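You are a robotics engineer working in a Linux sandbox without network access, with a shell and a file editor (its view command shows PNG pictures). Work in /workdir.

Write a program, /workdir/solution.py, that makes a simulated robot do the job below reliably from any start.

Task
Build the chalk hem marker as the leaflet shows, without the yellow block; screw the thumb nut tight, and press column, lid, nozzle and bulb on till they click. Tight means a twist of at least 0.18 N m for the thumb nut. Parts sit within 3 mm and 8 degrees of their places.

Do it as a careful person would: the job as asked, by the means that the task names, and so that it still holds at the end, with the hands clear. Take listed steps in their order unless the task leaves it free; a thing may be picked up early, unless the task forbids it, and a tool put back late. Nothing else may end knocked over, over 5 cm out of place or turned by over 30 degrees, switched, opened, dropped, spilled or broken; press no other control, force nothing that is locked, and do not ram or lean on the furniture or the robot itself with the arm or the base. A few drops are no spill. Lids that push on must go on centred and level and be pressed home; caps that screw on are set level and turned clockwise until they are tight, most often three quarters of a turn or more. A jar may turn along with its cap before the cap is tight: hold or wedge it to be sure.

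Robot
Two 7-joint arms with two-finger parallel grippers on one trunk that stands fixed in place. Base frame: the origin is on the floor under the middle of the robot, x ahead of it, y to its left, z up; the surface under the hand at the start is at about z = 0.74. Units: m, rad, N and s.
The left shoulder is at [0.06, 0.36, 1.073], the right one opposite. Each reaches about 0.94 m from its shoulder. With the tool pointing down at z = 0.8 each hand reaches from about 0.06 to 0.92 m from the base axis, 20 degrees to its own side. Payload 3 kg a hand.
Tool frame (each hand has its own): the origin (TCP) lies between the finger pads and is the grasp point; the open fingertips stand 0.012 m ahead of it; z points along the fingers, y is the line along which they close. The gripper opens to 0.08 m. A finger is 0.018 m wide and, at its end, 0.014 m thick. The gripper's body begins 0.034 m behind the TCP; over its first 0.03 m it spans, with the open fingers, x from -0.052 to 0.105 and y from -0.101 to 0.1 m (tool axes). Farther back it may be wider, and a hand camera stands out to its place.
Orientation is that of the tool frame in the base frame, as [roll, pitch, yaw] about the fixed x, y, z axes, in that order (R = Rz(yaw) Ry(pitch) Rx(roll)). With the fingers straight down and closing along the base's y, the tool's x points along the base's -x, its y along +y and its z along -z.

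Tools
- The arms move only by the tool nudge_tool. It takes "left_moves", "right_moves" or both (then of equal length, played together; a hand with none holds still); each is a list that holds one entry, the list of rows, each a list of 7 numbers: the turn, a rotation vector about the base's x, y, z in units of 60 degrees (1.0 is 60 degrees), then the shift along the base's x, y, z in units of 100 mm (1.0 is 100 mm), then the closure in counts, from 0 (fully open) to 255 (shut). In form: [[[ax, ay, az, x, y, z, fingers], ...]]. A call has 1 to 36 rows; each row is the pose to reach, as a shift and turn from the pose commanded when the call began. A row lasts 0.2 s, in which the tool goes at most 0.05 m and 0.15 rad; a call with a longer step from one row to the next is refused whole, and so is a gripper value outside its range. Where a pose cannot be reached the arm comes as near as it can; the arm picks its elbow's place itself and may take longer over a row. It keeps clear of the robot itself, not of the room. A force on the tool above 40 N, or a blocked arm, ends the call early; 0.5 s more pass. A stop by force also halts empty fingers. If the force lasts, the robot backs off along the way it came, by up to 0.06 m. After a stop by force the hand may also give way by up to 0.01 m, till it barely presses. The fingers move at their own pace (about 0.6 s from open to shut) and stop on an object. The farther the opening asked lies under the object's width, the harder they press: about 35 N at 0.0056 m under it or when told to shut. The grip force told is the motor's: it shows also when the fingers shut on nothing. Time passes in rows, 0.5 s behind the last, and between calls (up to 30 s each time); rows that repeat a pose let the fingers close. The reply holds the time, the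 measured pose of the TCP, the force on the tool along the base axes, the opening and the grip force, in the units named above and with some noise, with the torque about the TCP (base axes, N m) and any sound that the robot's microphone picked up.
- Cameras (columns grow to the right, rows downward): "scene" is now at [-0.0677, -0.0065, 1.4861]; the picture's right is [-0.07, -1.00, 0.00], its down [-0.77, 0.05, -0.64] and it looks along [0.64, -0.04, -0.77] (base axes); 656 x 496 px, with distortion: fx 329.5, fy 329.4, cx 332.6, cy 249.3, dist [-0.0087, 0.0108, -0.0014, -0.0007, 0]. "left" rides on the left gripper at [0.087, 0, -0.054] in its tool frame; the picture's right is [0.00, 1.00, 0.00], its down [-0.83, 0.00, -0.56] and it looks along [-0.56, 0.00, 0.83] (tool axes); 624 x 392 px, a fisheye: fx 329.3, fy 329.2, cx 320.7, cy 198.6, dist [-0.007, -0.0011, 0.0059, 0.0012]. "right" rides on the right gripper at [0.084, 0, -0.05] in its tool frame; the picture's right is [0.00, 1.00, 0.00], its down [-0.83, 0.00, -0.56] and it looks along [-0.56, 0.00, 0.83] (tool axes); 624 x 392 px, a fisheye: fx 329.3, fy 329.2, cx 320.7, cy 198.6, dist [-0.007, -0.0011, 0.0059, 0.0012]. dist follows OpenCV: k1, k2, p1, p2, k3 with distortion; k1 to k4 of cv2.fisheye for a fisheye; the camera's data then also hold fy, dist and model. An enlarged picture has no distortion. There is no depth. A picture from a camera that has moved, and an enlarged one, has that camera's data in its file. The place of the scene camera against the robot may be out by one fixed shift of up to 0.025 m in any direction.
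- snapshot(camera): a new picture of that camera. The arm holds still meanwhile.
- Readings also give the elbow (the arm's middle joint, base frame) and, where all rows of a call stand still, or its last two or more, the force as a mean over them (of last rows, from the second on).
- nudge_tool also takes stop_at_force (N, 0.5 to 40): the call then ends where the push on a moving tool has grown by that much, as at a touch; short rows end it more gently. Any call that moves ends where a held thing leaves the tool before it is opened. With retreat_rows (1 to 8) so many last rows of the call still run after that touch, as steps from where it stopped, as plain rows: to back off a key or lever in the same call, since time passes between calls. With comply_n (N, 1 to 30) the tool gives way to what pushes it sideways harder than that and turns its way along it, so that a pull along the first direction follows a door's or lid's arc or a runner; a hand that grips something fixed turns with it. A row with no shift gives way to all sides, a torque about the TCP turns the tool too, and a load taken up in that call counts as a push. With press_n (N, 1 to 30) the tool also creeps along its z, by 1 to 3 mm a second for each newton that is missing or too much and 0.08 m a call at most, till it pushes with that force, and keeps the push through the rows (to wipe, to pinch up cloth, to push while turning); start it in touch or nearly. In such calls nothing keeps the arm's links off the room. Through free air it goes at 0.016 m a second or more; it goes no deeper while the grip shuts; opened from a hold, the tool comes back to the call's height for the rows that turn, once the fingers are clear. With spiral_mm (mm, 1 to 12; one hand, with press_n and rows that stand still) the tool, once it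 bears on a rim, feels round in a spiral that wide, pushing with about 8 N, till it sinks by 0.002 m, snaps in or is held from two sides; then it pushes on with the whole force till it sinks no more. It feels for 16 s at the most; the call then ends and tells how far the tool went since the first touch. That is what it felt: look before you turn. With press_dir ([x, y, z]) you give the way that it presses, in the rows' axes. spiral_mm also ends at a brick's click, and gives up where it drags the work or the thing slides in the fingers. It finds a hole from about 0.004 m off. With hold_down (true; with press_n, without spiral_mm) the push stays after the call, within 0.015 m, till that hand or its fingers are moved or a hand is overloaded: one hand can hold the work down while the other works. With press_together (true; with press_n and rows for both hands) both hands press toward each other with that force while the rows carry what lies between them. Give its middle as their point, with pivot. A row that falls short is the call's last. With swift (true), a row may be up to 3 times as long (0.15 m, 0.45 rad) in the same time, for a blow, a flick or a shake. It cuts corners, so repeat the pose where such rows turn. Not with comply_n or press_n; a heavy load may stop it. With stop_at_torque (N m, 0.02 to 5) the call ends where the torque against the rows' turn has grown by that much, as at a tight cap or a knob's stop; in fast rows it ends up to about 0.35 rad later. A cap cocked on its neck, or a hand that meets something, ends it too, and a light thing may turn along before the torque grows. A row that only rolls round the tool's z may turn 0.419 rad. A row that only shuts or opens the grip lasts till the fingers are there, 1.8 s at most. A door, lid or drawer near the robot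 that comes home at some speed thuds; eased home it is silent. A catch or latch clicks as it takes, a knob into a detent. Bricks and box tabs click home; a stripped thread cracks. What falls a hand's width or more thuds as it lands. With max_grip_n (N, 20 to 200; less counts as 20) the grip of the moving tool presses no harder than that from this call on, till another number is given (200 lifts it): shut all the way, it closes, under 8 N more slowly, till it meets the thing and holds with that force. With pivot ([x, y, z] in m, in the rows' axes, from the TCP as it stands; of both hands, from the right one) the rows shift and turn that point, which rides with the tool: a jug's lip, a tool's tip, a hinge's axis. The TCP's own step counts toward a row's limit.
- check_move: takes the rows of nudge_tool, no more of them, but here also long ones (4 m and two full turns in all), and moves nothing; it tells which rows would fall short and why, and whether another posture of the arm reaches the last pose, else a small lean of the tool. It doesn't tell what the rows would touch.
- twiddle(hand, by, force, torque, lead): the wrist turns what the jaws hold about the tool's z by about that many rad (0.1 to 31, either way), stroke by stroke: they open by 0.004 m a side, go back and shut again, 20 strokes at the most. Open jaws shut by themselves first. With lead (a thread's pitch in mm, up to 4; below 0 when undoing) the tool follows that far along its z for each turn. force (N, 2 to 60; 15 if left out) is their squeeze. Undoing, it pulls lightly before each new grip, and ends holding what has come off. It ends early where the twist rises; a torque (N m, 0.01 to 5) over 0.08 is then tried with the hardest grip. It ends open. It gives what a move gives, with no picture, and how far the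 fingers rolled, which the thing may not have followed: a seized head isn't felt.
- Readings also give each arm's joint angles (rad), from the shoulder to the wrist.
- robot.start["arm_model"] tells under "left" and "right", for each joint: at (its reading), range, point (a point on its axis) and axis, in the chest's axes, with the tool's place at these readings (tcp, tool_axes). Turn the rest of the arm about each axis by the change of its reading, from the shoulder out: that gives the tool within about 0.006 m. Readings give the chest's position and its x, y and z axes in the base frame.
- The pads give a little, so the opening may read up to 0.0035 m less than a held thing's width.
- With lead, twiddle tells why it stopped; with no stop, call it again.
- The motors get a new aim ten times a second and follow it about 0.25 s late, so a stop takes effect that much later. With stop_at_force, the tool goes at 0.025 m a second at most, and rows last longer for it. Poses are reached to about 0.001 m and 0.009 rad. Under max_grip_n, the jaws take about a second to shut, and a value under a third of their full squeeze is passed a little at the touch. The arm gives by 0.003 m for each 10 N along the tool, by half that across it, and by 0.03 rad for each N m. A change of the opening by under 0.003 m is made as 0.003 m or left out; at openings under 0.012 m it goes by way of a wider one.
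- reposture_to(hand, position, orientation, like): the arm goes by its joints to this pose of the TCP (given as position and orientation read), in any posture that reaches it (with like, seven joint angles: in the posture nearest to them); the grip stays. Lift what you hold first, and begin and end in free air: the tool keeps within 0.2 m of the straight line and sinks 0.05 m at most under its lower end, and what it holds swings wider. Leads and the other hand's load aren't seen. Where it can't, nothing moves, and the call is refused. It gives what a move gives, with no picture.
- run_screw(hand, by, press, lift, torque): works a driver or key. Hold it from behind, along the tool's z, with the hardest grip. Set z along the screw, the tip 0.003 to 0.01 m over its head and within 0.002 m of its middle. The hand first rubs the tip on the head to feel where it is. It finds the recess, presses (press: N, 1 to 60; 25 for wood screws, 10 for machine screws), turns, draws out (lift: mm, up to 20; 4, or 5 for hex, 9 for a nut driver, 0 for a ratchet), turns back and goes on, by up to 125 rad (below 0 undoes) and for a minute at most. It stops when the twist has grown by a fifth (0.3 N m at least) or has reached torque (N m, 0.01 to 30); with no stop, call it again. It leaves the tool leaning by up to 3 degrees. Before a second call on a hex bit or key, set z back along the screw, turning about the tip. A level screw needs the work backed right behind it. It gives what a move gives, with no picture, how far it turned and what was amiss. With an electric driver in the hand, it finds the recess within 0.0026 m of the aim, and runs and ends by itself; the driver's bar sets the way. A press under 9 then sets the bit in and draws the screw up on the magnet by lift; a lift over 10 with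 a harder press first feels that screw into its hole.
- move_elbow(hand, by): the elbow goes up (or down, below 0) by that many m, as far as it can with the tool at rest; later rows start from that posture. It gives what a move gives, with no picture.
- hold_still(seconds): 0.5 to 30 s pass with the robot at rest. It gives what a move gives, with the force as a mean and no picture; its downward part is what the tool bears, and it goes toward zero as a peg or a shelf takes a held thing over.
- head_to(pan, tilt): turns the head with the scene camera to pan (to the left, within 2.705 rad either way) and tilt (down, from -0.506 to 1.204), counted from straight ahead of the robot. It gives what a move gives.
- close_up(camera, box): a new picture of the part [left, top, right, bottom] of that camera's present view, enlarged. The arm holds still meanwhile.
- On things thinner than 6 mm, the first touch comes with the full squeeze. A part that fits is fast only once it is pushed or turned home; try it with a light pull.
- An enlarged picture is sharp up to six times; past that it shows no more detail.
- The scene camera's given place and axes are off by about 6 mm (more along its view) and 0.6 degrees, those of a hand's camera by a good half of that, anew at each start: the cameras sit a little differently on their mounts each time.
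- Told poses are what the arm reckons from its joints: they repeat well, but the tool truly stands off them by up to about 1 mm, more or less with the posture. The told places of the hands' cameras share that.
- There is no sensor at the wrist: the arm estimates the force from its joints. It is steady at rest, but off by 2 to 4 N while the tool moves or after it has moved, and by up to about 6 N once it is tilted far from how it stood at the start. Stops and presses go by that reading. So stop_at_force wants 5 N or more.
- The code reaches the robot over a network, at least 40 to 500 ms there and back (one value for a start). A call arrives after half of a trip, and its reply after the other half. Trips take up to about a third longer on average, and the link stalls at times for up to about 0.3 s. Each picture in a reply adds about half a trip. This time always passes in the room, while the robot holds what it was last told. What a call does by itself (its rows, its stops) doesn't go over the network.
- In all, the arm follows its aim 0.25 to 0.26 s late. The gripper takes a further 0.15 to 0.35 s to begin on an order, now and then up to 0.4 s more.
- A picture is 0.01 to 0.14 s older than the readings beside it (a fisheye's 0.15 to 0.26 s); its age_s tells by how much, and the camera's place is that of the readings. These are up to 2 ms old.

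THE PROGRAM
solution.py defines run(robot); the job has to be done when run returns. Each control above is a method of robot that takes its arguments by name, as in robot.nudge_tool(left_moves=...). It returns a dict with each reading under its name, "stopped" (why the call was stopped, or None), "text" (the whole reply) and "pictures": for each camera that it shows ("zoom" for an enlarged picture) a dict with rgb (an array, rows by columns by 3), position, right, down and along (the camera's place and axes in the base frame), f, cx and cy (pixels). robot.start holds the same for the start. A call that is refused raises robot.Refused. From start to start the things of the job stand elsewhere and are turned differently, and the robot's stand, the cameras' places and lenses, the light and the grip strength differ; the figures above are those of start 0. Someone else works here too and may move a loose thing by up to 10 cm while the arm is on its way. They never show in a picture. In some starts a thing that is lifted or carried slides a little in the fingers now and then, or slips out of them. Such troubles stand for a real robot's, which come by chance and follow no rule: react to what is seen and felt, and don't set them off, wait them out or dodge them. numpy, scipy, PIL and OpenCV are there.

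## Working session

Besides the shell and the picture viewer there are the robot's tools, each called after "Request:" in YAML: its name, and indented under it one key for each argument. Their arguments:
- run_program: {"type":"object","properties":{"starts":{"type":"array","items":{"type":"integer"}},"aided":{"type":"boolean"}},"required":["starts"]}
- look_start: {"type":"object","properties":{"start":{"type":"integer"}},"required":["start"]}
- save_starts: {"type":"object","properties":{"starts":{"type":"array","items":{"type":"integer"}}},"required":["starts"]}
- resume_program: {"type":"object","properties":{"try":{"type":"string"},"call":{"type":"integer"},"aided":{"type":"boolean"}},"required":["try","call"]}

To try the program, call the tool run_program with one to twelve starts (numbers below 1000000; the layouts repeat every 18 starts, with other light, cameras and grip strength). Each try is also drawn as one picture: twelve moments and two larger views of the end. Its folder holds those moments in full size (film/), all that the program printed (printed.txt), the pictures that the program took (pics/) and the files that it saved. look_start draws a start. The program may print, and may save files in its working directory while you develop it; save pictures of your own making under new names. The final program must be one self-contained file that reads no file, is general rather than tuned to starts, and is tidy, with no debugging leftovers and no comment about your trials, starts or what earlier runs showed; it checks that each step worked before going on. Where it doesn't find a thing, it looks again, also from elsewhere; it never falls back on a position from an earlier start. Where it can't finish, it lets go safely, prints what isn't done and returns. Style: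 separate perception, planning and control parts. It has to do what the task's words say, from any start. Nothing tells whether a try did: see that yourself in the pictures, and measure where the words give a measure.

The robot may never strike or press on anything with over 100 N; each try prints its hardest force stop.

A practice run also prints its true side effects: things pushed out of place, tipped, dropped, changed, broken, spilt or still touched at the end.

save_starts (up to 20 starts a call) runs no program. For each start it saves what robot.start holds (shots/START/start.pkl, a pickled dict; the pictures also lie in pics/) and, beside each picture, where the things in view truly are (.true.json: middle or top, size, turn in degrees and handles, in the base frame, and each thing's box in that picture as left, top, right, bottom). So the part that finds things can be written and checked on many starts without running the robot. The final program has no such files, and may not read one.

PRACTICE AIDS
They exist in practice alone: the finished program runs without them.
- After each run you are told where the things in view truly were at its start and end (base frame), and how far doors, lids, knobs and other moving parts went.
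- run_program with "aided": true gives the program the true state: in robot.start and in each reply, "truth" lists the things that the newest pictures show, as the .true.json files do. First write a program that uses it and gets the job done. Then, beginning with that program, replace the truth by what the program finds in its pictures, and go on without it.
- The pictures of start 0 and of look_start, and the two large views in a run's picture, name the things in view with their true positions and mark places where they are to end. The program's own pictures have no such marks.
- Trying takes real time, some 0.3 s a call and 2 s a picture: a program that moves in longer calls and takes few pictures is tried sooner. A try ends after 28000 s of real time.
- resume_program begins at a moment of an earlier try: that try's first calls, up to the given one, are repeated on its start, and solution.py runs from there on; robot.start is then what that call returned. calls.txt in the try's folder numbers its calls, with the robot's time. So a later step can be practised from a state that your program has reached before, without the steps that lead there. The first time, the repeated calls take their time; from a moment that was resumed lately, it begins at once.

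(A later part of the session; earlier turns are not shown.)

```bash
cd /workdir; cat src/00_head.py src/10_frames.py src/20_mesh.py src/25_parts.py src/27_world.py
```

```text
"""Builds the chalk hem marker with two arms.

The file has five parts: geometry (frames and the shapes of all things),
perception (finding those shapes in pictures), planning (reach, clearance,
grasps and views), control (moving the arms) and the job itself.
Lengths are in metres, except in the tables of shapes, which are in mm.
"""
import copy
import functools
import itertools
from dataclasses import dataclass, replace

import cv2
import numpy as np
from scipy.spatial import ConvexHull, cKDTree
from scipy.spatial.transform import Rotation

MM = 0.001
DEG = np.pi / 180
HANDS = ("left", "right")
X, Y, Z = np.eye(3)


# =============================================================================
# Geometry: frames
# =============================================================================

def unit(v):
    return v / np.maximum(np.linalg.norm(v, axis=-1, keepdims=True), 1e-12)


def turn(vector):
    """Rotation matrix of a rotation vector."""
    return Rotation.from_rotvec(vector).as_matrix()


def turn_vector(matrix):
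    return Rotation.from_matrix(matrix).as_rotvec()


def swing(a, b):
    """The shortest rotation that takes direction a to direction b."""
    axis = np.cross(a, b)
    return turn(unit(axis) * np.arctan2(np.linalg.norm(axis), np.dot(a, b)))


def frame(position=(0, 0, 0), rotation=None):
    pose = np.eye(4)
    pose[:3, 3] = position
    if rotation is not None:
        pose[:3, :3] = rotation
    return pose


def inverse(pose):
    return frame(-pose[:3, :3].T @ pose[:3, 3], pose[:3, :3].T)


def carry(pose, points):
    """Points given in a frame, expressed in that frame's parent."""
    return np.asarray(points) @ pose[:3, :3].T + pose[:3, 3]


def shifted(pose, shift):
    return frame(pose[:3, 3] + shift, pose[:3, :3])


def turned(pose, rotation, about):
    """The pose after a rotation about a point, both in the parent frame."""
    return frame(about + rotation @ (pose[:3, 3] - about), rotation @ pose[:3, :3])


def level(pose):
    """The nearest pose whose z is upright."""
    return frame(pose[:3, 3], swing(pose[:3, 2], Z) @ pose[:3, :3])


def angle_between(a, b):
    return float(np.arccos(np.clip(np.dot(unit(a), unit(b)), -1, 1)))


def heading(pose):
    return float(np.arctan2(pose[1, 0], pose[0, 0]))


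def ramp(value, low, high):
    """0 at low, 1 at high, linear between; low may be the larger."""
    return np.clip((value - low) / (high - low), 0, 1)


# =============================================================================
# Geometry: shapes
# =============================================================================

COLOURS = ("any", "red", "blue", "brass", "green", "black", "cream", "white", "wood", "grey")


def disc(radius, sides=32):
    angles = np.arange(sides) * 2 * np.pi / sides
    return radius * np.c_[np.cos(angles), np.sin(angles)]


def oblong(half_x, half_y=None, corner=0.0):
    half_y = half_x if half_y is None else half_y
    signs = np.array([[1, 1], [-1, 1], [-1, -1], [1, -1]])
    if not corner:
        return signs * [half_x, half_y]
    arcs = disc(corner, 20)
    return np.array([sign * [half_x - corner, half_y - corner] + arcs[(5 * k + j) % 20]
                     for k, sign in enumerate(signs) for j in range(6)])


def loft(sections, colour, at=(0, 0), fillet=0.0, hollow=False):
    """A solid through (outline, height) sections, given from below, outside first.

    A hollow solid closes back onto its first section, any other gets two caps.
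    colour is one name, or one for each band between sections.
    """
    rings = [np.c_[np.asarray(outline, float) + at, np.full(len(outline), z)]
             for outline, z in sections]
    colours = [colour] * (len(rings) - 1) if isinstance(colour, str) else list(colour)
    if hollow:
        rings, colours = rings + rings[:1], colours + colours[:1]
    else:
        caps = [np.tile(ring.mean(0), (len(ring), 1)) for ring in (rings[0], rings[-1])]
        rings, colours = caps[:1] + rings + caps[1:], colours[:1] + colours + colours[-1:]
    return np.array(rings) * MM, [COLOURS.index(c) for c in colours], fillet * MM


def lathe(profile, colour, outline=disc, **options):
    """A loft whose sections are one outline at the (size, height) pairs of a profile."""
    return loft([(outline(size), z) for size, z in profile], colour, **options)


def prism(outline, bottom, top, colour, **options):
    return loft([(outline, bottom), (outline, top)], colour, **options)


class Shape:
    """A union of lofts, as triangles, as edges that a camera can see, and as surface points."""

    def __init__(self, *solids, spacing=2.5 * MM):
        triangles, colours, edges = [], [], []
        for rings, band_colours, fillet in solids:
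            a, b = rings[:-1], np.roll(rings[:-1], -1, 1)
            d, c = rings[1:], np.roll(rings[1:], -1, 1)
            normal = unit(np.cross(c - a, d - b))
            colour = np.repeat(np.array(band_colours)[:, None], rings.shape[1], 1)
            for corners in ((a, b, c), (a, c, d)):
                triangles.append(np.stack(corners, 2).reshape(-1, 3, 3))
                colours.append(colour.ravel())
            for end, axis in ((b, 0), (d, 1)):
                pair = normal, np.roll(normal, 1, axis)
                tints = colour, np.roll(colour, 1, axis)
                convex = np.sum(((a + b + c + d) / 4 - a) * pair[1], -1) < 1e-9
                edges.append(np.dstack([a, end, *pair, *tints, convex, fillet * convex]).reshape(-1, 16))
        triangles, colours, edges = map(np.concatenate, (triangles, colours, edges))
        area = np.cross(triangles[:, 1] - triangles[:, 0], triangles[:, 2] - triangles[:, 0]) / 2
        real = np.linalg.norm(area, axis=1) > 1e-12
        self.triangles, self.normals = triangles[real], unit(area[real])
        self._keep_edges(edges)
        self._spread_points(np.linalg.norm(area[real], axis=1), colours[real], spacing)
        self.corners = np.unique(self.triangles.reshape(-1, 3).round(7), axis=0)
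        self.probes = np.r_[self.corners, self.points[::len(self.points) // 300 + 1]]
        self._measure()

    @staticmethod
    def joined(bodies):
        """One shape of several (shape, pose) bodies, to fit them to a picture together."""
        whole = copy.copy(bodies[0][0])
        for name in ("triangles", "edge_ends", "corners"):
            setattr(whole, name, np.concatenate([carry(pose, getattr(shape, name)) for shape, pose in bodies]))
        for name in ("normals", "edge_normals"):
            setattr(whole, name, np.concatenate([getattr(shape, name) @ pose[:3, :3].T for shape, pose in bodies]))
        for name in ("edge_colours", "edge_convex", "edge_fillet", "edge_crease"):
            setattr(whole, name, np.concatenate([getattr(shape, name) for shape, _ in bodies]))
        whole._measure()
        return whole

    def _measure(self):
        self.middle = (self.corners.min(0) + self.corners.max(0)) / 2
        self.radius = np.linalg.norm(self.corners - self.middle, axis=1).max()

    def _keep_edges(self, edges):
        bend = np.sum(edges[:, 6:9] * edges[:, 9:12], 1)
        painted = edges[:, 12] != edges[:, 13]
        long = np.linalg.norm(edges[:, :3] - edges[:, 3:6], axis=1) > 1e-6
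        keep = long & (painted | (bend < 0.9999))
        edges = edges[keep]
        self.edge_ends = edges[:, :6].reshape(-1, 2, 3)
        self.edge_normals = edges[:, 6:12].reshape(-1, 2, 3)
        self.edge_colours = edges[:, 12:14].astype(int)
        self.edge_convex = edges[:, 14] > 0
        self.edge_fillet = edges[:, 15]
        self.edge_crease = (painted | (bend < np.cos(35 * DEG)))[keep]

    def _spread_points(self, areas, colours, spacing):
        count = int(areas.sum() / spacing ** 2) + 1
        steps = np.arange(count)
        face = np.searchsorted(np.cumsum(areas), (steps + 0.5) / count * areas.sum())
        share = (steps[:, None] * [0.7548776662, 0.5698402910] + 0.5) % 1
        share = np.where(share.sum(1, keepdims=True) > 1, 1 - share, share)
        a, b, c = self.triangles[face].transpose(1, 0, 2)
        self.points = a + share[:, :1] * (b - a) + share[:, 1:] * (c - a)
        self.point_normals, self.point_colours = self.normals[face], colours[face]


def resampled(polygon, pieces):
    """The polygon with each side cut into so many pieces, to loft it to a round outline."""
    ends = np.roll(polygon, -1, 0)
    return np.array([a + (b - a) * k / pieces for a, b in zip(polygon, ends) for k in range(pieces)])


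def square_tube(half, height, colour, fillet=0.65):
    return lathe([(half, 0), (half, height), (7.5, height), (7.5, 0)], colour, oblong, fillet=fillet, hollow=True)


def square_peg(half, chamfer, bottom, top, at):
    return lathe([(half, bottom), (half, top - chamfer), (half - chamfer, top)], "any", oblong, at=at)


def rounded_bar(half_x, half_y, bottom, top, radius, colour):
    steps = [(radius * (1 - np.sin(a * DEG)), radius * (1 - np.cos(a * DEG))) for a in (10, 35, 62, 90)]
    levels = [(inset, bottom + rise) for inset, rise in steps] + [(inset, top - rise) for inset, rise in steps[::-1]]
    return loft([(oblong(half_x - inset, half_y - inset, radius - inset), z) for inset, z in levels], colour)


# Each shape has its origin in the middle of its underside and stands as it does in the marker.
BASE_TOP = 13.1
BASE_PEG, CUP, NOZZLE_PEG, BULB_PEG = (48, 12), (-44, 4), (-44, -36), (-92, 4)
PLATE = [(-14, 19.9), (-29, 26.9), (-100.6, 20.6), (-105.5, 15.8), (-105.5, -12.2), (-56, -47.9), (-30.3, -47.9),
         (-14, -13.7)]
FAN = [(4.9, -9), (-4.9, -9), (-11.9, -33), (-11.9, -35.9), (11.9, -35.9), (11.9, -33)]
BULB = [(8.95, 0), (8.95, 12), (7.95, 12.01), (9.55, 14), (12.5, 18), (15.7, 23), (17.8, 28), (18.9, 33),
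        (19, 38), (18.15, 43), (16.5, 47), (13.5, 51), (9.3, 54), (3, 55.9)]
NOZZLE = [(resampled(oblong(half), 6), z) for half, z in ((4.4, 10), (4.4, 0), (9, 0), (9, 49))] \
    + [(np.roll(disc(radius, 24), -3, 0), z) for radius, z in ((4.15, 49), (3.45, 48.3), (3.45, 40))]
SHAPES = {
    "base": Shape(prism(oblong(79.8, 54.85, 14.1), 2.7, BASE_TOP, "green", fillet=0.6),
                  prism(oblong(65, 40), 0, 2.7, "any"),
                  square_peg(7, 1.55, BASE_TOP, 28, BASE_PEG), spacing=4 * MM),
    "column": Shape(prism(oblong(14.1), 0, 18, "any", fillet=0.7),
                    lathe([(7, 18), (7, 108), (5, 110)], "cream", oblong),
                    lathe([(3, 110), (3, 123.5), (2, 125)], "any")),
    "blue block": Shape(square_tube(13, 28, "blue")),
    "red block": Shape(square_tube(13, 14.1, "red")),
    "yellow block": Shape(square_tube(13, 20, "brass")),
    "carriage": Shape(square_tube(13.95, 30, "green", fillet=0.8),
                      prism(PLATE, 0, 5, "green", fillet=1),
                      lathe([(19.5, 5), (19.5, 15.1), (16.7, 15.1), (16.7, 5)], "green", at=CUP, hollow=True, fillet=0.5),
                      square_peg(4, 1.2, 5, 15, NOZZLE_PEG),
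                      lathe([(3.95, 5), (3.95, 12.4), (2.8, 15)], "brass", at=BULB_PEG)),
    "sleeve": Shape(square_tube(11.9, 22.1, "black")),
    "nut": Shape(loft([(resampled(disc(15.1, 12), 3), 0), (resampled(disc(15.1, 12), 3), 11.05),
                       (disc(3.3, 36), 11.05), (disc(3.3, 36), 0)], "brass", hollow=True)),
    "jar": Shape(lathe([(14.7, 0), (16, 1.6), (16, 13), (16, 27), (16, 34), (13.5, 34), (13.5, 41), (12.7, 42),
                        (10.75, 42), (10.75, 26)], ["white"] * 2 + ["blue"] + ["white"] * 5 + ["any"])),
    "sieve": Shape(lathe([(8.85, 0), (9.8, 0.95), (9.8, 13), (8.75, 13), (8.75, 10.5)], "brass")),
    "lid": Shape(lathe([(17.2, 0), (17.2, 14), (16.2, 15), (4.15, 15), (3.45, 14.3), (3.45, 8), (14, 8), (14, 0)],
                       "black", hollow=True)),
    "nozzle": Shape(loft(NOZZLE, "cream"), prism(FAN, 0, 6.1, "cream", fillet=0.9)),
    "pipe": Shape(rounded_bar(6, 27, 8, 20, 2.5, "brass"),
                  *[lathe([(1.8, 0), (2.75, 1.9), (2.75, 8)], "brass", at=(0, y)) for y in (-20, 20)]),
    "bulb": Shape(lathe(BULB, ["black"] * 2 + ["red"] * 11)),
}

FINGER = Shape(prism([(9, 0), (9, 14), (-9, 14), (-9, 0)], -6.5, 10, "black"),
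               loft([([(10.5, 14), (10.5, 26), (-10.5, 26), (-10.5, 14)], -34),
                     ([(10.3, 16), (10.3, 26), (-10.3, 26), (-10.3, 16)], -22),
                     ([(9, 8), (9, 16), (-9, 16), (-9, 8)], -6.5)], "any"))
OPEN_PADS = Shape(*[loft([(side * (oblong(8.8, thick / 2) + (0, 40.05 + thick / 2)), z)
                          for thick, z in ((8.53, -5.2), (9.77, 9.8))], "black") for side in (1, -1)])
PAD_MIDDLE, PAD_HALF = 3 * MM, 8.8 * MM     # the middle of a pad lies this far ahead of the TCP
PALM = Shape(prism(oblong(21, 102), -100, -33, "any"), spacing=20 * MM)


def finger_poses(gap):
    return [frame(side * gap / 2 * Y, np.diag([side, side, 1.0])) for side in (1, -1)]


def hand_bodies(tool, gap):
    """The parts of a hand that its own camera sees."""
    return [(FINGER, tool @ pose) for pose in finger_poses(gap)] + [(PALM, tool)]


# The work board: origin in the middle of its top, x across it (away from the robot), y along it.
BOARD_HALF = np.array([0.16, 0.40])
BOARD_THICKNESS = 0.009
BOARD_TOP = 0.749
BOARD = Shape(prism(oblong(*BOARD_HALF / MM), -0.2, 0, "grey"), spacing=50 * MM)
BOARD_RIM = np.c_[resampled(oblong(*BOARD_HALF), 200), np.zeros(800)]
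SHAPES["rests"] = Shape(prism(oblong(32, 14), 0, 12, "wood", at=(90, -270)),
                        lathe([(3.5, 0), (3.5, 9)], "wood", at=(92, -160)))

# The leaflet leans back on its stand: origin on the table under its lower edge, x away from the robot.
LEAFLET_SHEET = frame(rotation=turn(30 * DEG * Y))
LEAFLET_COLUMNS = np.linspace(-201.5, 201.5, 6) * MM      # the lines between its panels, on the sheet
LEAFLET_ROWS = np.linspace(12, 274, 4) * MM
SHAPES["leaflet"] = Shape(loft([(oblong(96, 210) + (96, 0), 0), (oblong(3, 210) + (156, 0), 265)], "any"),
                          spacing=7 * MM)


TABLE_END, TABLE_BACK = 0.715, 0.53     # how far from the board's middle walls and furniture may begin
DECKS = {"base": ((0, 0, BASE_TOP), (80, 55)), "carriage": ((-58, -8, 5), (47, 34))}


class World:
    """What is known of the table: the board's pose, and the poses of the things that were found."""

    def __init__(self, board):
        self.board = board
        self.poses = {"rests": board}
        self.built = ["base"]       # the parts that are together
        self.doubtful = set()       # the loose parts that need a closer look before they are taken

    def bodies(self, without=()):
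        return [(SHAPES[name], pose) for name, pose in self.poses.items() if name not in without]

    def screens(self, without=()):
        """All that can hide something from a camera."""
        return self.bodies(without) + [(BOARD, shifted(self.board, -MM * Z))]

    def middle(self, name):
        return carry(self.poses[name], SHAPES[name].middle)

    def off_board(self, points):
        """How far points lie outside the board's outline (below 0: inside)."""
        return (np.abs(carry(inverse(self.board), points)[..., :2]) - BOARD_HALF).max(-1)

    def floor(self, points):
        """Height of the board, or of the table beside it, under points."""
        return self.board[2, 3] - BOARD_THICKNESS * (self.off_board(points) > 0)

    def in_the_open(self, points):
        """Distance of points from the ground under them, and from the room round the table."""
        local = carry(inverse(self.board), points)
        return np.minimum(points[..., 2] - self.floor(points),
                          np.minimum(TABLE_END - np.abs(local[..., 1]), TABLE_BACK - local[..., 0]))

    def decks(self):
        """The plates of the marker on which a part may come to lie: the middle of each top, and its half sizes."""
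        return [(self.poses[name] @ frame(np.array(middle) * MM), np.array(half) * MM)
                for name, (middle, half) in DECKS.items() if name in self.built and name in self.poses]

    def over_ground(self, points):
        """Distance of points from the table, the board and the decks (below 0: inside)."""
        distance = points[..., 2] - (self.board[2, 3] - BOARD_THICKNESS)
        for top, half in [(self.board, BOARD_HALF)] + self.decks():
            local = carry(inverse(top), points)
            beside, above = (np.abs(local[..., :2]) - half).max(-1), np.maximum(local[..., 2], -12 * MM - local[..., 2])
            outside = np.hypot(np.maximum(beside, 0), np.maximum(above, 0))
            distance = np.minimum(distance, outside + np.minimum(np.maximum(beside, above), 0))
        return distance

    def rested(self, shape, pose):
        """The pose raised or lowered till the shape just touches the board or the table."""
        points = carry(pose, shape.probes)
        return shifted(pose, (self.floor(points) - points[:, 2]).max() * Z)

    def without(self, names):
        """A copy that knows nothing of these things."""
        world = World(self.board)
        world.poses = {name: pose for name, pose in self.poses.items() if name not in names}
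        world.built = [name for name in self.built if name not in names]
        return world

    def move(self, motion):
        self.board = motion @ self.board
        self.poses = {name: motion @ pose for name, pose in self.poses.items()}

    def correct(self, name, pose):
        """Takes a built part's new place and heading; the others follow it along the board."""
        old = self.poses[name]
        spin = turn(turn_vector(pose[:3, :3] @ old[:3, :3].T)[2] * Z)
        motion = turned(frame((pose - old)[:3, 3] * (1, 1, 0)), spin, pose[:3, 3])
        self.poses.update({other: motion @ self.poses[other] for other in self.built})
```

```bash
cd /workdir; for f in src/*.py; do grep -nvE '^\s*(NOTE|DRAW)\(' $f | awk -v f=$f '{l=$0; sub(/^[0-9]+:/,"",l); if (length(l)>120) print f":"$0}'; done; grep -n "spread" src/*.py | head; sed -n 1,40p src/30_fit.py; sed -n 170,252p src/30_fit.py
```

```text
src/25_parts.py:43:                      lathe([(19.5, 5), (19.5, 15.1), (16.7, 15.1), (16.7, 5)], "green", at=CUP, hollow=True, fillet=0.5),
src/35_find.py:168:        no_shadow = ramp(outside.max(2) / np.median(inside.max(2)).clip(0.05), 1.6, 1.2) if MAIN_COLOUR[name] == "black" else 1
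src/35_find.py:279:        """For each turn of a large thing on the board, the pose at which its outline lies best on edges; the best first.
src/35_find.py:367:            plain = inside and sighting.score > SURE and sighting.pose[2, 2] > 0.99 and lying_flat(name, sighting.pose, world) is not None
src/35_find.py:385:    fits = [fit_pose(SHAPES[name], pose, [view], [5 * MM] * 3 + [10 * DEG] * 3, others, reach) for reach in (2 * MM, 6 * MM)]
src/35_find.py:441:        if fit.score > 0.85 * sighting.score and apart(name, steady, known) < 5 * MM and apart(name, fit.pose, known) < 0.012:
src/35_find.py:472:    starts = sorted(((tool @ frame(slide * MM, turn(swung * DEG * Y)) @ hold, 0.005 * (np.linalg.norm(slide) + abs(swung)))
src/50_arm.py:79:                   & (np.sum(poses[:, :3, :3] * other[:3, :3], (1, 2)) > 1 + 2 * np.cos(20 * DEG)) for other in self.shunned)
src/55_route.py:71:        heights = (floors - (1.2 if cargo else 0.6) * max(length, 0.1 * angle) * np.abs(shares[:, None] - shares)).max(1)
src/55_route.py:73:        rows = [row for a, b in zip(corners, corners[1:]) if not np.allclose(a, b, atol=1e-4) for row in straight(a, b, step)]
src/60_grasp.py:49:        patch = np.array([(x, 0, z) for x in np.linspace(-1, 1, 9) * pinch.breadth for z in np.arange(0.25 - half, half, 0.5)])
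src/60_grasp.py:56:            if contact < min(4.5, 0.8 * half) or not fits_the_hand(carry(inverse(faces @ tool), shape.points), pinch.width * MM):
src/60_grasp.py:58:            cost = 1.5 * ramp(contact, 12, 3) ** 2 + 0.006 * abs(lean) + 0.03 * back + 0.01 * depth + 1.0 * bool(pinch.tip)
src/60_grasp.py:184:    return End(models, world, grips, np.repeat(parts[None], len(grips), 0), functools.partial(pick_cost, Obstacles(world, [name])))
src/60_grasp.py:214:        poses = [turned(rest, turn(off * rest[:3, :3] @ axis), carry(rest, shape.middle)) for off in offs for rest in rests]
src/80_look.py:75:                         [1 * MM] * 3 + [0.1 * DEG, 0.1 * DEG, 1 * DEG], world.bodies(), 6 * MM, pivot=carry(inverse(world.board), base[:3, 3])).pose
src/80_look.py:82:        views = [arm.picture(carry(arm.tool, box_points((0, y, 0.002), (0.012, 0.012, 0.012))), 14) for y in (-0.045, 0.045)]
src/80_look.py:96:        before, trusted = {name: world.poses.pop(name) for name in loose if name in world.poses}, set(loose) - world.doubtful
src/80_look.py:109:        """Looks for a part that the scene camera does not show: where it fell, round the marker, then all over the table."""
src/80_look.py:118:                arm = self.view_from(spot, 0.26, list(world.poses), sides if k < close else (), (40 if k < close else 25) * DEG)
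src/80_look.py:189:        """Measures how a part sits between the fingers, unless it is squashed out of shape; tells whether it is there."""
src/80_look.py:206:        pose = plan_sight(arm.model, arm.camera.mount, hover, spots, Obstacles(world), world.bodies(guides), arm.gap, arm.cargo)
src/85_handle.py:177:        """Takes a hand, fingers down, over a part. Gives its arm, and its pose with the tips at a height on the part."""
src/90_job.py:101:        for fault, names in (("not fitted", missing), ("not made fast", [name for name in loose if name not in missing])):
src/20_mesh.py:72:        self._spread_points(np.linalg.norm(area[real], axis=1), colours[real], spacing)
src/20_mesh.py:107:    def _spread_points(self, areas, colours, spacing):
src/30_fit.py:200:    spread: np.ndarray = None   # covariance of shift and turn
src/30_fit.py:236:        return Fit(pose, spread=np.linalg.inv(normal))
src/35_find.py:234:        spread = np.clip(0.4 * shape.radius / self.CELL, 4, 14)
src/35_find.py:235:        mass = cv2.GaussianBlur(like, (0, 0), spread)
src/35_find.py:236:        return peaks_of(mass, 2 * int(2.2 * spread) + 1, count, 0.1)[:, ::-1] / self.zoom
# =============================================================================
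# Perception: pictures and edge fitting
# =============================================================================

def colour_likeness(rgb):
    """How much white-balanced pixels (board grey = 1) look like each of COLOURS, from 0 to 1."""
    hsv = cv2.cvtColor(np.ascontiguousarray(rgb, np.float32), cv2.COLOR_RGB2HSV)
    hue, sat, value = hsv[..., 0], hsv[..., 1], hsv[..., 2]

    def near(middle, width):
        return ramp(np.abs((hue - middle + 180) % 360 - 180), width + 8, width)

    lit = ramp(value, 0.08, 0.18)
    return np.stack([
        np.ones_like(hue),
        near(3, 12) * ramp(sat, 0.35, 0.5) * lit,
        near(215, 18) * ramp(sat, 0.18, 0.32) * lit,
        near(42, 9) * ramp(sat, 0.45, 0.6) * lit,
        near(150, 28) * ramp(sat, 0.1, 0.18) * lit,
        ramp(value, 0.7, 0.45) * np.maximum(ramp(sat, 0.45, 0.3), 1 - lit),
        near(38, 18) * ramp(sat, 0.05, 0.1) * ramp(sat, 0.45, 0.35) * ramp(value, 0.3, 0.5),
        ramp(sat, 0.25, 0.15) * ramp(value, 0.45, 0.8),
        near(32, 6) * ramp(sat, 0.25, 0.35) * lit,
        ramp(sat, 0.14, 0.07) * ramp(value, 1.35, 1.15) * ramp(value, 0.4, 0.55)], -1)


class View:
    """An enlarged picture with its camera's pose, and the hand that it was taken from."""

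    def __init__(self, picture, tool, mount, grey=(128, 128, 128), hand_bodies=()):
        self.f = picture["f"]
        self.centre = np.array([picture["cx"], picture["cy"]])
        self.image = cv2.GaussianBlur(picture["rgb"].astype(np.float32), (0, 0), 0.9)
        self.size = np.array(self.image.shape[1::-1])
        self.tool, self.mount = tool, mount
        self.grey = np.asarray(grey, np.float32)
        self.hand_bodies = list(hand_bodies)

    @property
    def camera(self):
        self.view, self.reach = view, reach
        self.line = outline(shape, pose, view, others)
        self.count = len(self.line.points)
        if self.count:
            self.offsets, self.weights = edge_candidates(view, self.line, reach)

    def residuals(self, pose, sigma):
        """Distances in pixels to the likeliest edges, their weights, and the gradient of each distance."""
        line, camera = self.line, self.view.camera
        points = carry(pose, line.points)
        local = carry(inverse(camera), points)
        moved = np.sum((self.view.project(points) - line.pixels) * line.normals, 1)
        errors = self.offsets - moved[:, None]
        weights = self.weights / (1 + (errors / sigma) ** 2) ** 2
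        rows, best = np.arange(self.count), weights.argmax(1)
        slant = np.sum(line.normals * local[:, :2], 1) / local[:, 2]
        gradient = (np.c_[line.normals, -slant] * self.view.f / local[:, 2:]) @ camera[:3, :3].T
        return errors[rows, best], weights[rows, best], points, gradient

    def support(self, pose, tolerance):
        """For each outline point, how well a picture edge bears it out (0 to 1)."""
        _, weights, _, _ = self.residuals(pose, 2 * tolerance)
        return ramp(weights, 0.03, 0.3)


@dataclass
class Fit:
    pose: np.ndarray
    support: float = 0.0    # share of the outline that the pictures bear out
    count: int = 0
    spread: np.ndarray = None   # covariance of shift and turn


def fit_pose(shape, pose, views, slack, others=(), reach=3 * MM, prior=None, axes=None, pivot=None):
    """Moves a shape till its edges lie on those of the pictures.

    slack holds the expected errors of the prior pose: three shifts of the pivot
    and three turns, along the given axes. reach is how far edges are sought.
    """
    prior = pose if prior is None else prior
    pivot = shape.middle if pivot is None else pivot
    scale = np.kron(np.eye(2), np.eye(3) if axes is None else axes.T) / np.asarray(slack)[:, None]
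    stiffness = scale.T @ scale
    sizes = [view.pixel_size(carry(pose, pivot)) for view in views]
    floor = 3.0 * min(sizes)
    reaches = [reach]
    while reaches[-1] > floor:
        reaches.append(max(reaches[-1] * 0.45, floor))
    normal = stiffness
    for span in reaches + [floor]:
        sets = [Matches(shape, pose, view, others, max(span / size, 3.0)) for view, size in zip(views, sizes)]
        sets = [m for m in sets if m.count >= 8]
        for narrowing in (0.8, 0.6, 0.45, 0.35):
            middle = carry(pose, pivot)
            drift = np.r_[middle - carry(prior, pivot), turn_vector(pose[:3, :3] @ prior[:3, :3].T)]
            normal, pull = stiffness.copy(), -stiffness @ drift
            for matches in sets:
                sigma = max(matches.reach * narrowing, 1.2)
                errors, weights, points, gradient = matches.residuals(pose, sigma)
                rows = np.c_[gradient, np.cross(points - middle, gradient)]
                weighted = rows.T * weights / (1.5 * sigma) ** 2
                normal += weighted @ rows
                pull += weighted @ errors
            step = np.linalg.solve(normal, pull)
            pose = shifted(turned(pose, turn(step[3:]), middle), step[:3])
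    if not sets:
        return Fit(pose, spread=np.linalg.inv(normal))
    support = np.concatenate([m.support(pose, max(1.0, 0.15 * MM / m.view.pixel_size(middle))) for m in sets])
    return Fit(pose, float(support.mean()), len(support), np.linalg.inv(normal))


def fit_from_starts(shape, starts, view, slack, others, reach=3 * MM, enough=0.8, **options):
    """The best Fit from (pose, handicap) starts, which are tried in turn till one has enough support."""
    best, worth = None, -1
    for pose, handicap in starts:
        fit = fit_pose(shape, pose, [view], slack, others, reach, **options)
        if fit.support - handicap > worth:
            best, worth = fit, fit.support - handicap
        if worth > enough:
            break
    return best
```

```bash
cd /workdir; cp -r src src_before_tidy; grep -n "View(" src/*.py; sed -n 160,172p src/35_find.py; echo ...; sed -n 277,283p src/35_find.py; echo ...; sed -n 360,372p src/35_find.py; echo ...; sed -n 383,388p src/35_find.py; echo ...; sed -n 436,444p src/35_find.py; echo ...; sed -n 468,476p src/35_find.py; echo ...; sed -n 75,81p src/50_arm.py; echo ...; sed -n 66,76p src/55_route.py; echo ...; sed -n 44,62p src/60_grasp.py; echo ...; sed -n 180,186p src/60_grasp.py; echo ...; sed -n 208,217p src/60_grasp.py; grep -n "Fit(" src/*.py; grep -n "^# [A-Z]" src/*.py | grep -v "\.$"
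```

```text
src/70_control.py:63:        return View(picture, camera_pose(picture) @ inverse(self.told), self.mount, self.grey)
    fill = colour_likeness(inside)[0, np.arange(seen.sum()), shape.point_colours[pick[seen]]].mean()
    line = matches.line
    beside = line.pixels + line.normals * max(2.5, 1.5 * MM / size)
    beside_points = eye + view.rays(beside) * (size * view.f + 0.25)
    free = line.rim & ~hidden(eye, beside_points, [(shape, pose), *others, *view.hand_bodies])
    spill = 0.0
    if free.any() and MAIN_COLOUR[name] != "cream":
        outside = view.sample(beside[free][None]) / view.grey
        no_shadow = ramp(outside.max(2) / np.median(inside.max(2)).clip(0.05), 1.6, 1.2) if MAIN_COLOUR[name] == "black" else 1
        spill = np.mean(colour_likeness(outside)[..., COLOURS.index(MAIN_COLOUR[name])] * no_shadow)
    return float(matches.support(pose, max(1.0, 0.2 * MM / size)).mean() * np.sqrt(fill) * (1 - spill))


...

    def shoved(self, shape, pose, yaws, stride=1):
        """For each turn of a large thing on the board, the pose at which its outline lies best on edges; the best first.

        It is slid by up to 30 strides of a cell each way.
        """
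        maps = np.array([cv2.dilate(edges, np.ones((stride, stride))) for edges in self.maps[:EDGE_WAYS]])
...
    """Adds those of the parts that a view shows to the world: the large ones first, as they hide others."""
    sightings = {}
    large = [[name] for name in ("base", "column", "carriage") if name in names]
    for group in large + [[name for name in names if [name] not in large]]:
        for name, sighting in (Finder(view, world, focus).search(group) if group else {}).items():
            world.poses[name], sightings[name] = sighting.pose, sighting
            inside = world.off_board(sighting.middle) < -SHAPES[name].radius
            plain = inside and sighting.score > SURE and sighting.pose[2, 2] > 0.99 and lying_flat(name, sighting.pose, world) is not None
            (world.doubtful.discard if plain else world.doubtful.add)(name)
    return sightings


def locate(name, view, world):
...
    """The Sighting of a part near a pose, with no thought of how it rests."""
    others = world.screens([name])
    fits = [fit_pose(SHAPES[name], pose, [view], [5 * MM] * 3 + [10 * DEG] * 3, others, reach) for reach in (2 * MM, 6 * MM)]
    score, pose = max(((rate(name, fit.pose, view, others), fit.pose) for fit in fits), key=lambda entry: entry[0])
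    return Sighting(name, pose, score, score)

...

def as_before(name, known, sighting, view, world):
    """A part's known pose made finer by a Sighting of it, or None if the view shows it to lie otherwise."""
    for fit in (sighting, fit_freely(name, known, view, world)):
        steady = at_depth_of(fit.pose, known, SHAPES[name].middle, view)
        if fit.score > 0.85 * sighting.score and apart(name, steady, known) < 5 * MM and apart(name, fit.pose, known) < 0.012:
            return steady
    return None

...
    slack = [2 * MM, 0.7 * MM, 1.5 * MM, wobble, 5 * DEG, wobble]
    down = -tool[2, :3] * (1, 0, 1)
    slips = [(down * drop + aside * X, swung) for drop in (0, 5, 10, 16, 22) for aside in (0, -5, 5)
             for swung in (0, -14, 14) if drop <= 5 or not aside]
    starts = sorted(((tool @ frame(slide * MM, turn(swung * DEG * Y)) @ hold, 0.005 * (np.linalg.norm(slide) + abs(swung)))
                     for slide, swung in slips), key=lambda start: start[1])
    best = fit_from_starts(shape, starts, view, slack, others, enough=0.72, axes=tool[:3, :3],
                           pivot=carry(inverse(hold), PAD_MIDDLE * Z))
    steady = at_depth_of(best.pose, tool @ hold, np.zeros(3), view)
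...

    def distrust(self, poses):
        """For each tool pose, how many of the shunned ones it is like."""
        return sum((np.linalg.norm(poses[:, :3, 3] - other[:3, 3], axis=1) < 0.02)
                   & (np.sum(poses[:, :3, :3] * other[:3, :3], (1, 2)) > 1 + 2 * np.cos(20 * DEG)) for other in self.shunned)

    def limb_balls(self, joints):
...
                 for swell, pose in zip(np.sin(np.pi * shares), between(start, goal, shares, roll))]
        levels = [(lowest if cargo else pose[2, 3]) + rise + np.arange(0, 0.3, 0.01) for pose in track]
        floors = np.array([next((z for z in heights if clear(lifted(pose, z), margin)), heights[-1])
                           for pose, heights in zip(track, levels)])
        floors[[0, -1]] = np.maximum(floors[[0, -1]], (start[2, 3], goal[2, 3]))
        heights = (floors - (1.2 if cargo else 0.6) * max(length, 0.1 * angle) * np.abs(shares[:, None] - shares)).max(1)
        corners = [start] + [lifted(pose, z) for pose, z in zip(track, heights)] + [goal]
        rows = [row for a, b in zip(corners, corners[1:]) if not np.allclose(a, b, atol=1e-4) for row in straight(a, b, step)]
        rows = eased(start, rows or [goal])
        if all(clear(row, min(0.7 * ends, 4 * MM)) for row in rows):
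            solved, comfort = model.solve(rows)
...
    """The ways to hold a part: pinches, leans about the closing axis, and places of the pads."""
    step, shape, grips = STEP_OF[name], SHAPES[name], []
    for pinch, side, lean in itertools.product(step.pinches, (0, 180) if step.symmetry == 1 else (0,), LEANS):
        middle, half = (pinch.high + pinch.low) / 2, (pinch.high - pinch.low) / 2
        faces = frame(middle * MM * Z, turn((side + pinch.spin) * DEG * Z) @ turn(pinch.tip * DEG * X))
        patch = np.array([(x, 0, z) for x in np.linspace(-1, 1, 9) * pinch.breadth for z in np.arange(0.25 - half, half, 0.5)])
        rotation = turn(lean * DEG * Y) @ DOWN
        backs = (0,) if not lean else (0, 3, 6) if not pinch.breadth else (0, 3, 6, 9) if half > 4 else (0, 3, 6, 8, 10)
        for depth, back in itertools.product(np.arange(-4, min(2 * half + 4, 20), 2 if half < 12 else 3), backs):
            tool = frame((half - depth) * MM * Z - (PAD_MIDDLE + back * MM) * rotation[:, 2], rotation)
            on_pad = np.abs(carry(inverse(tool), patch * MM) - PAD_MIDDLE * Z).max(1) < PAD_HALF - 0.5 * MM
            contact = on_pad.mean() * 2 * half * max(pinch.breadth * MM / PAD_HALF, 1)
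            if contact < min(4.5, 0.8 * half) or not fits_the_hand(carry(inverse(faces @ tool), shape.points), pinch.width * MM):
                continue
            cost = 1.5 * ramp(contact, 12, 3) ** 2 + 0.006 * abs(lean) + 0.03 * back + 0.01 * depth + 1.0 * bool(pinch.tip)
            grips.append(Grip(faces @ tool, pinch.width * MM, cost, (16 if name in SOFT else 3) * MM))
    return grips


...
    """Taking a part at a pose: by the given grips, or by its usual ones from any side that is alike."""
    ways = [way for way in ways_up(name, pose) if way[2, 2] > -0.7 or way is pose]
    parts = pose[None] if grips else np.concatenate([way @ spins(STEP_OF[name].symmetry) for way in ways])
    grips = grips or grips_of(name)
    return End(models, world, grips, np.repeat(parts[None], len(grips), 0), functools.partial(pick_cost, Obstacles(world, [name])))


...
    """Setting a part down at one of the resting poses, or up to leeway off them about the closing axis."""
    shape, obstacles = SHAPES[name], Obstacles(world, [name])
    offs = sorted({0, leeway, -leeway}, key=abs)

    @functools.lru_cache(None)
    def choices(axis):
        poses = [turned(rest, turn(off * rest[:3, :3] @ axis), carry(rest, shape.middle)) for off in offs for rest in rests]
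        return [world.rested(shape, pose) for pose in poses]

    def check(model, tool, grip):
src/30_fit.py:236:        return Fit(pose, spread=np.linalg.inv(normal))
src/30_fit.py:238:    return Fit(pose, float(support.mean()), len(support), np.linalg.inv(normal))
src/35_find.py:531:    return Fit(inverse(best.pose) @ told, best.support)
src/10_frames.py:2:# Geometry: frames
src/20_mesh.py:2:# Geometry: shapes
src/30_fit.py:2:# Perception: pictures and edge fitting
src/35_find.py:2:# Perception: finding things
src/50_arm.py:2:# Planning: reach and clearance
src/55_route.py:2:# Planning: routes and viewpoints
src/60_grasp.py:2:# Planning: grips and transfers
src/70_control.py:2:# Control
src/80_look.py:2:# Looking: cameras taken to where they see what is wanted
src/85_handle.py:2:# Handling
src/90_job.py:2:# The job
```

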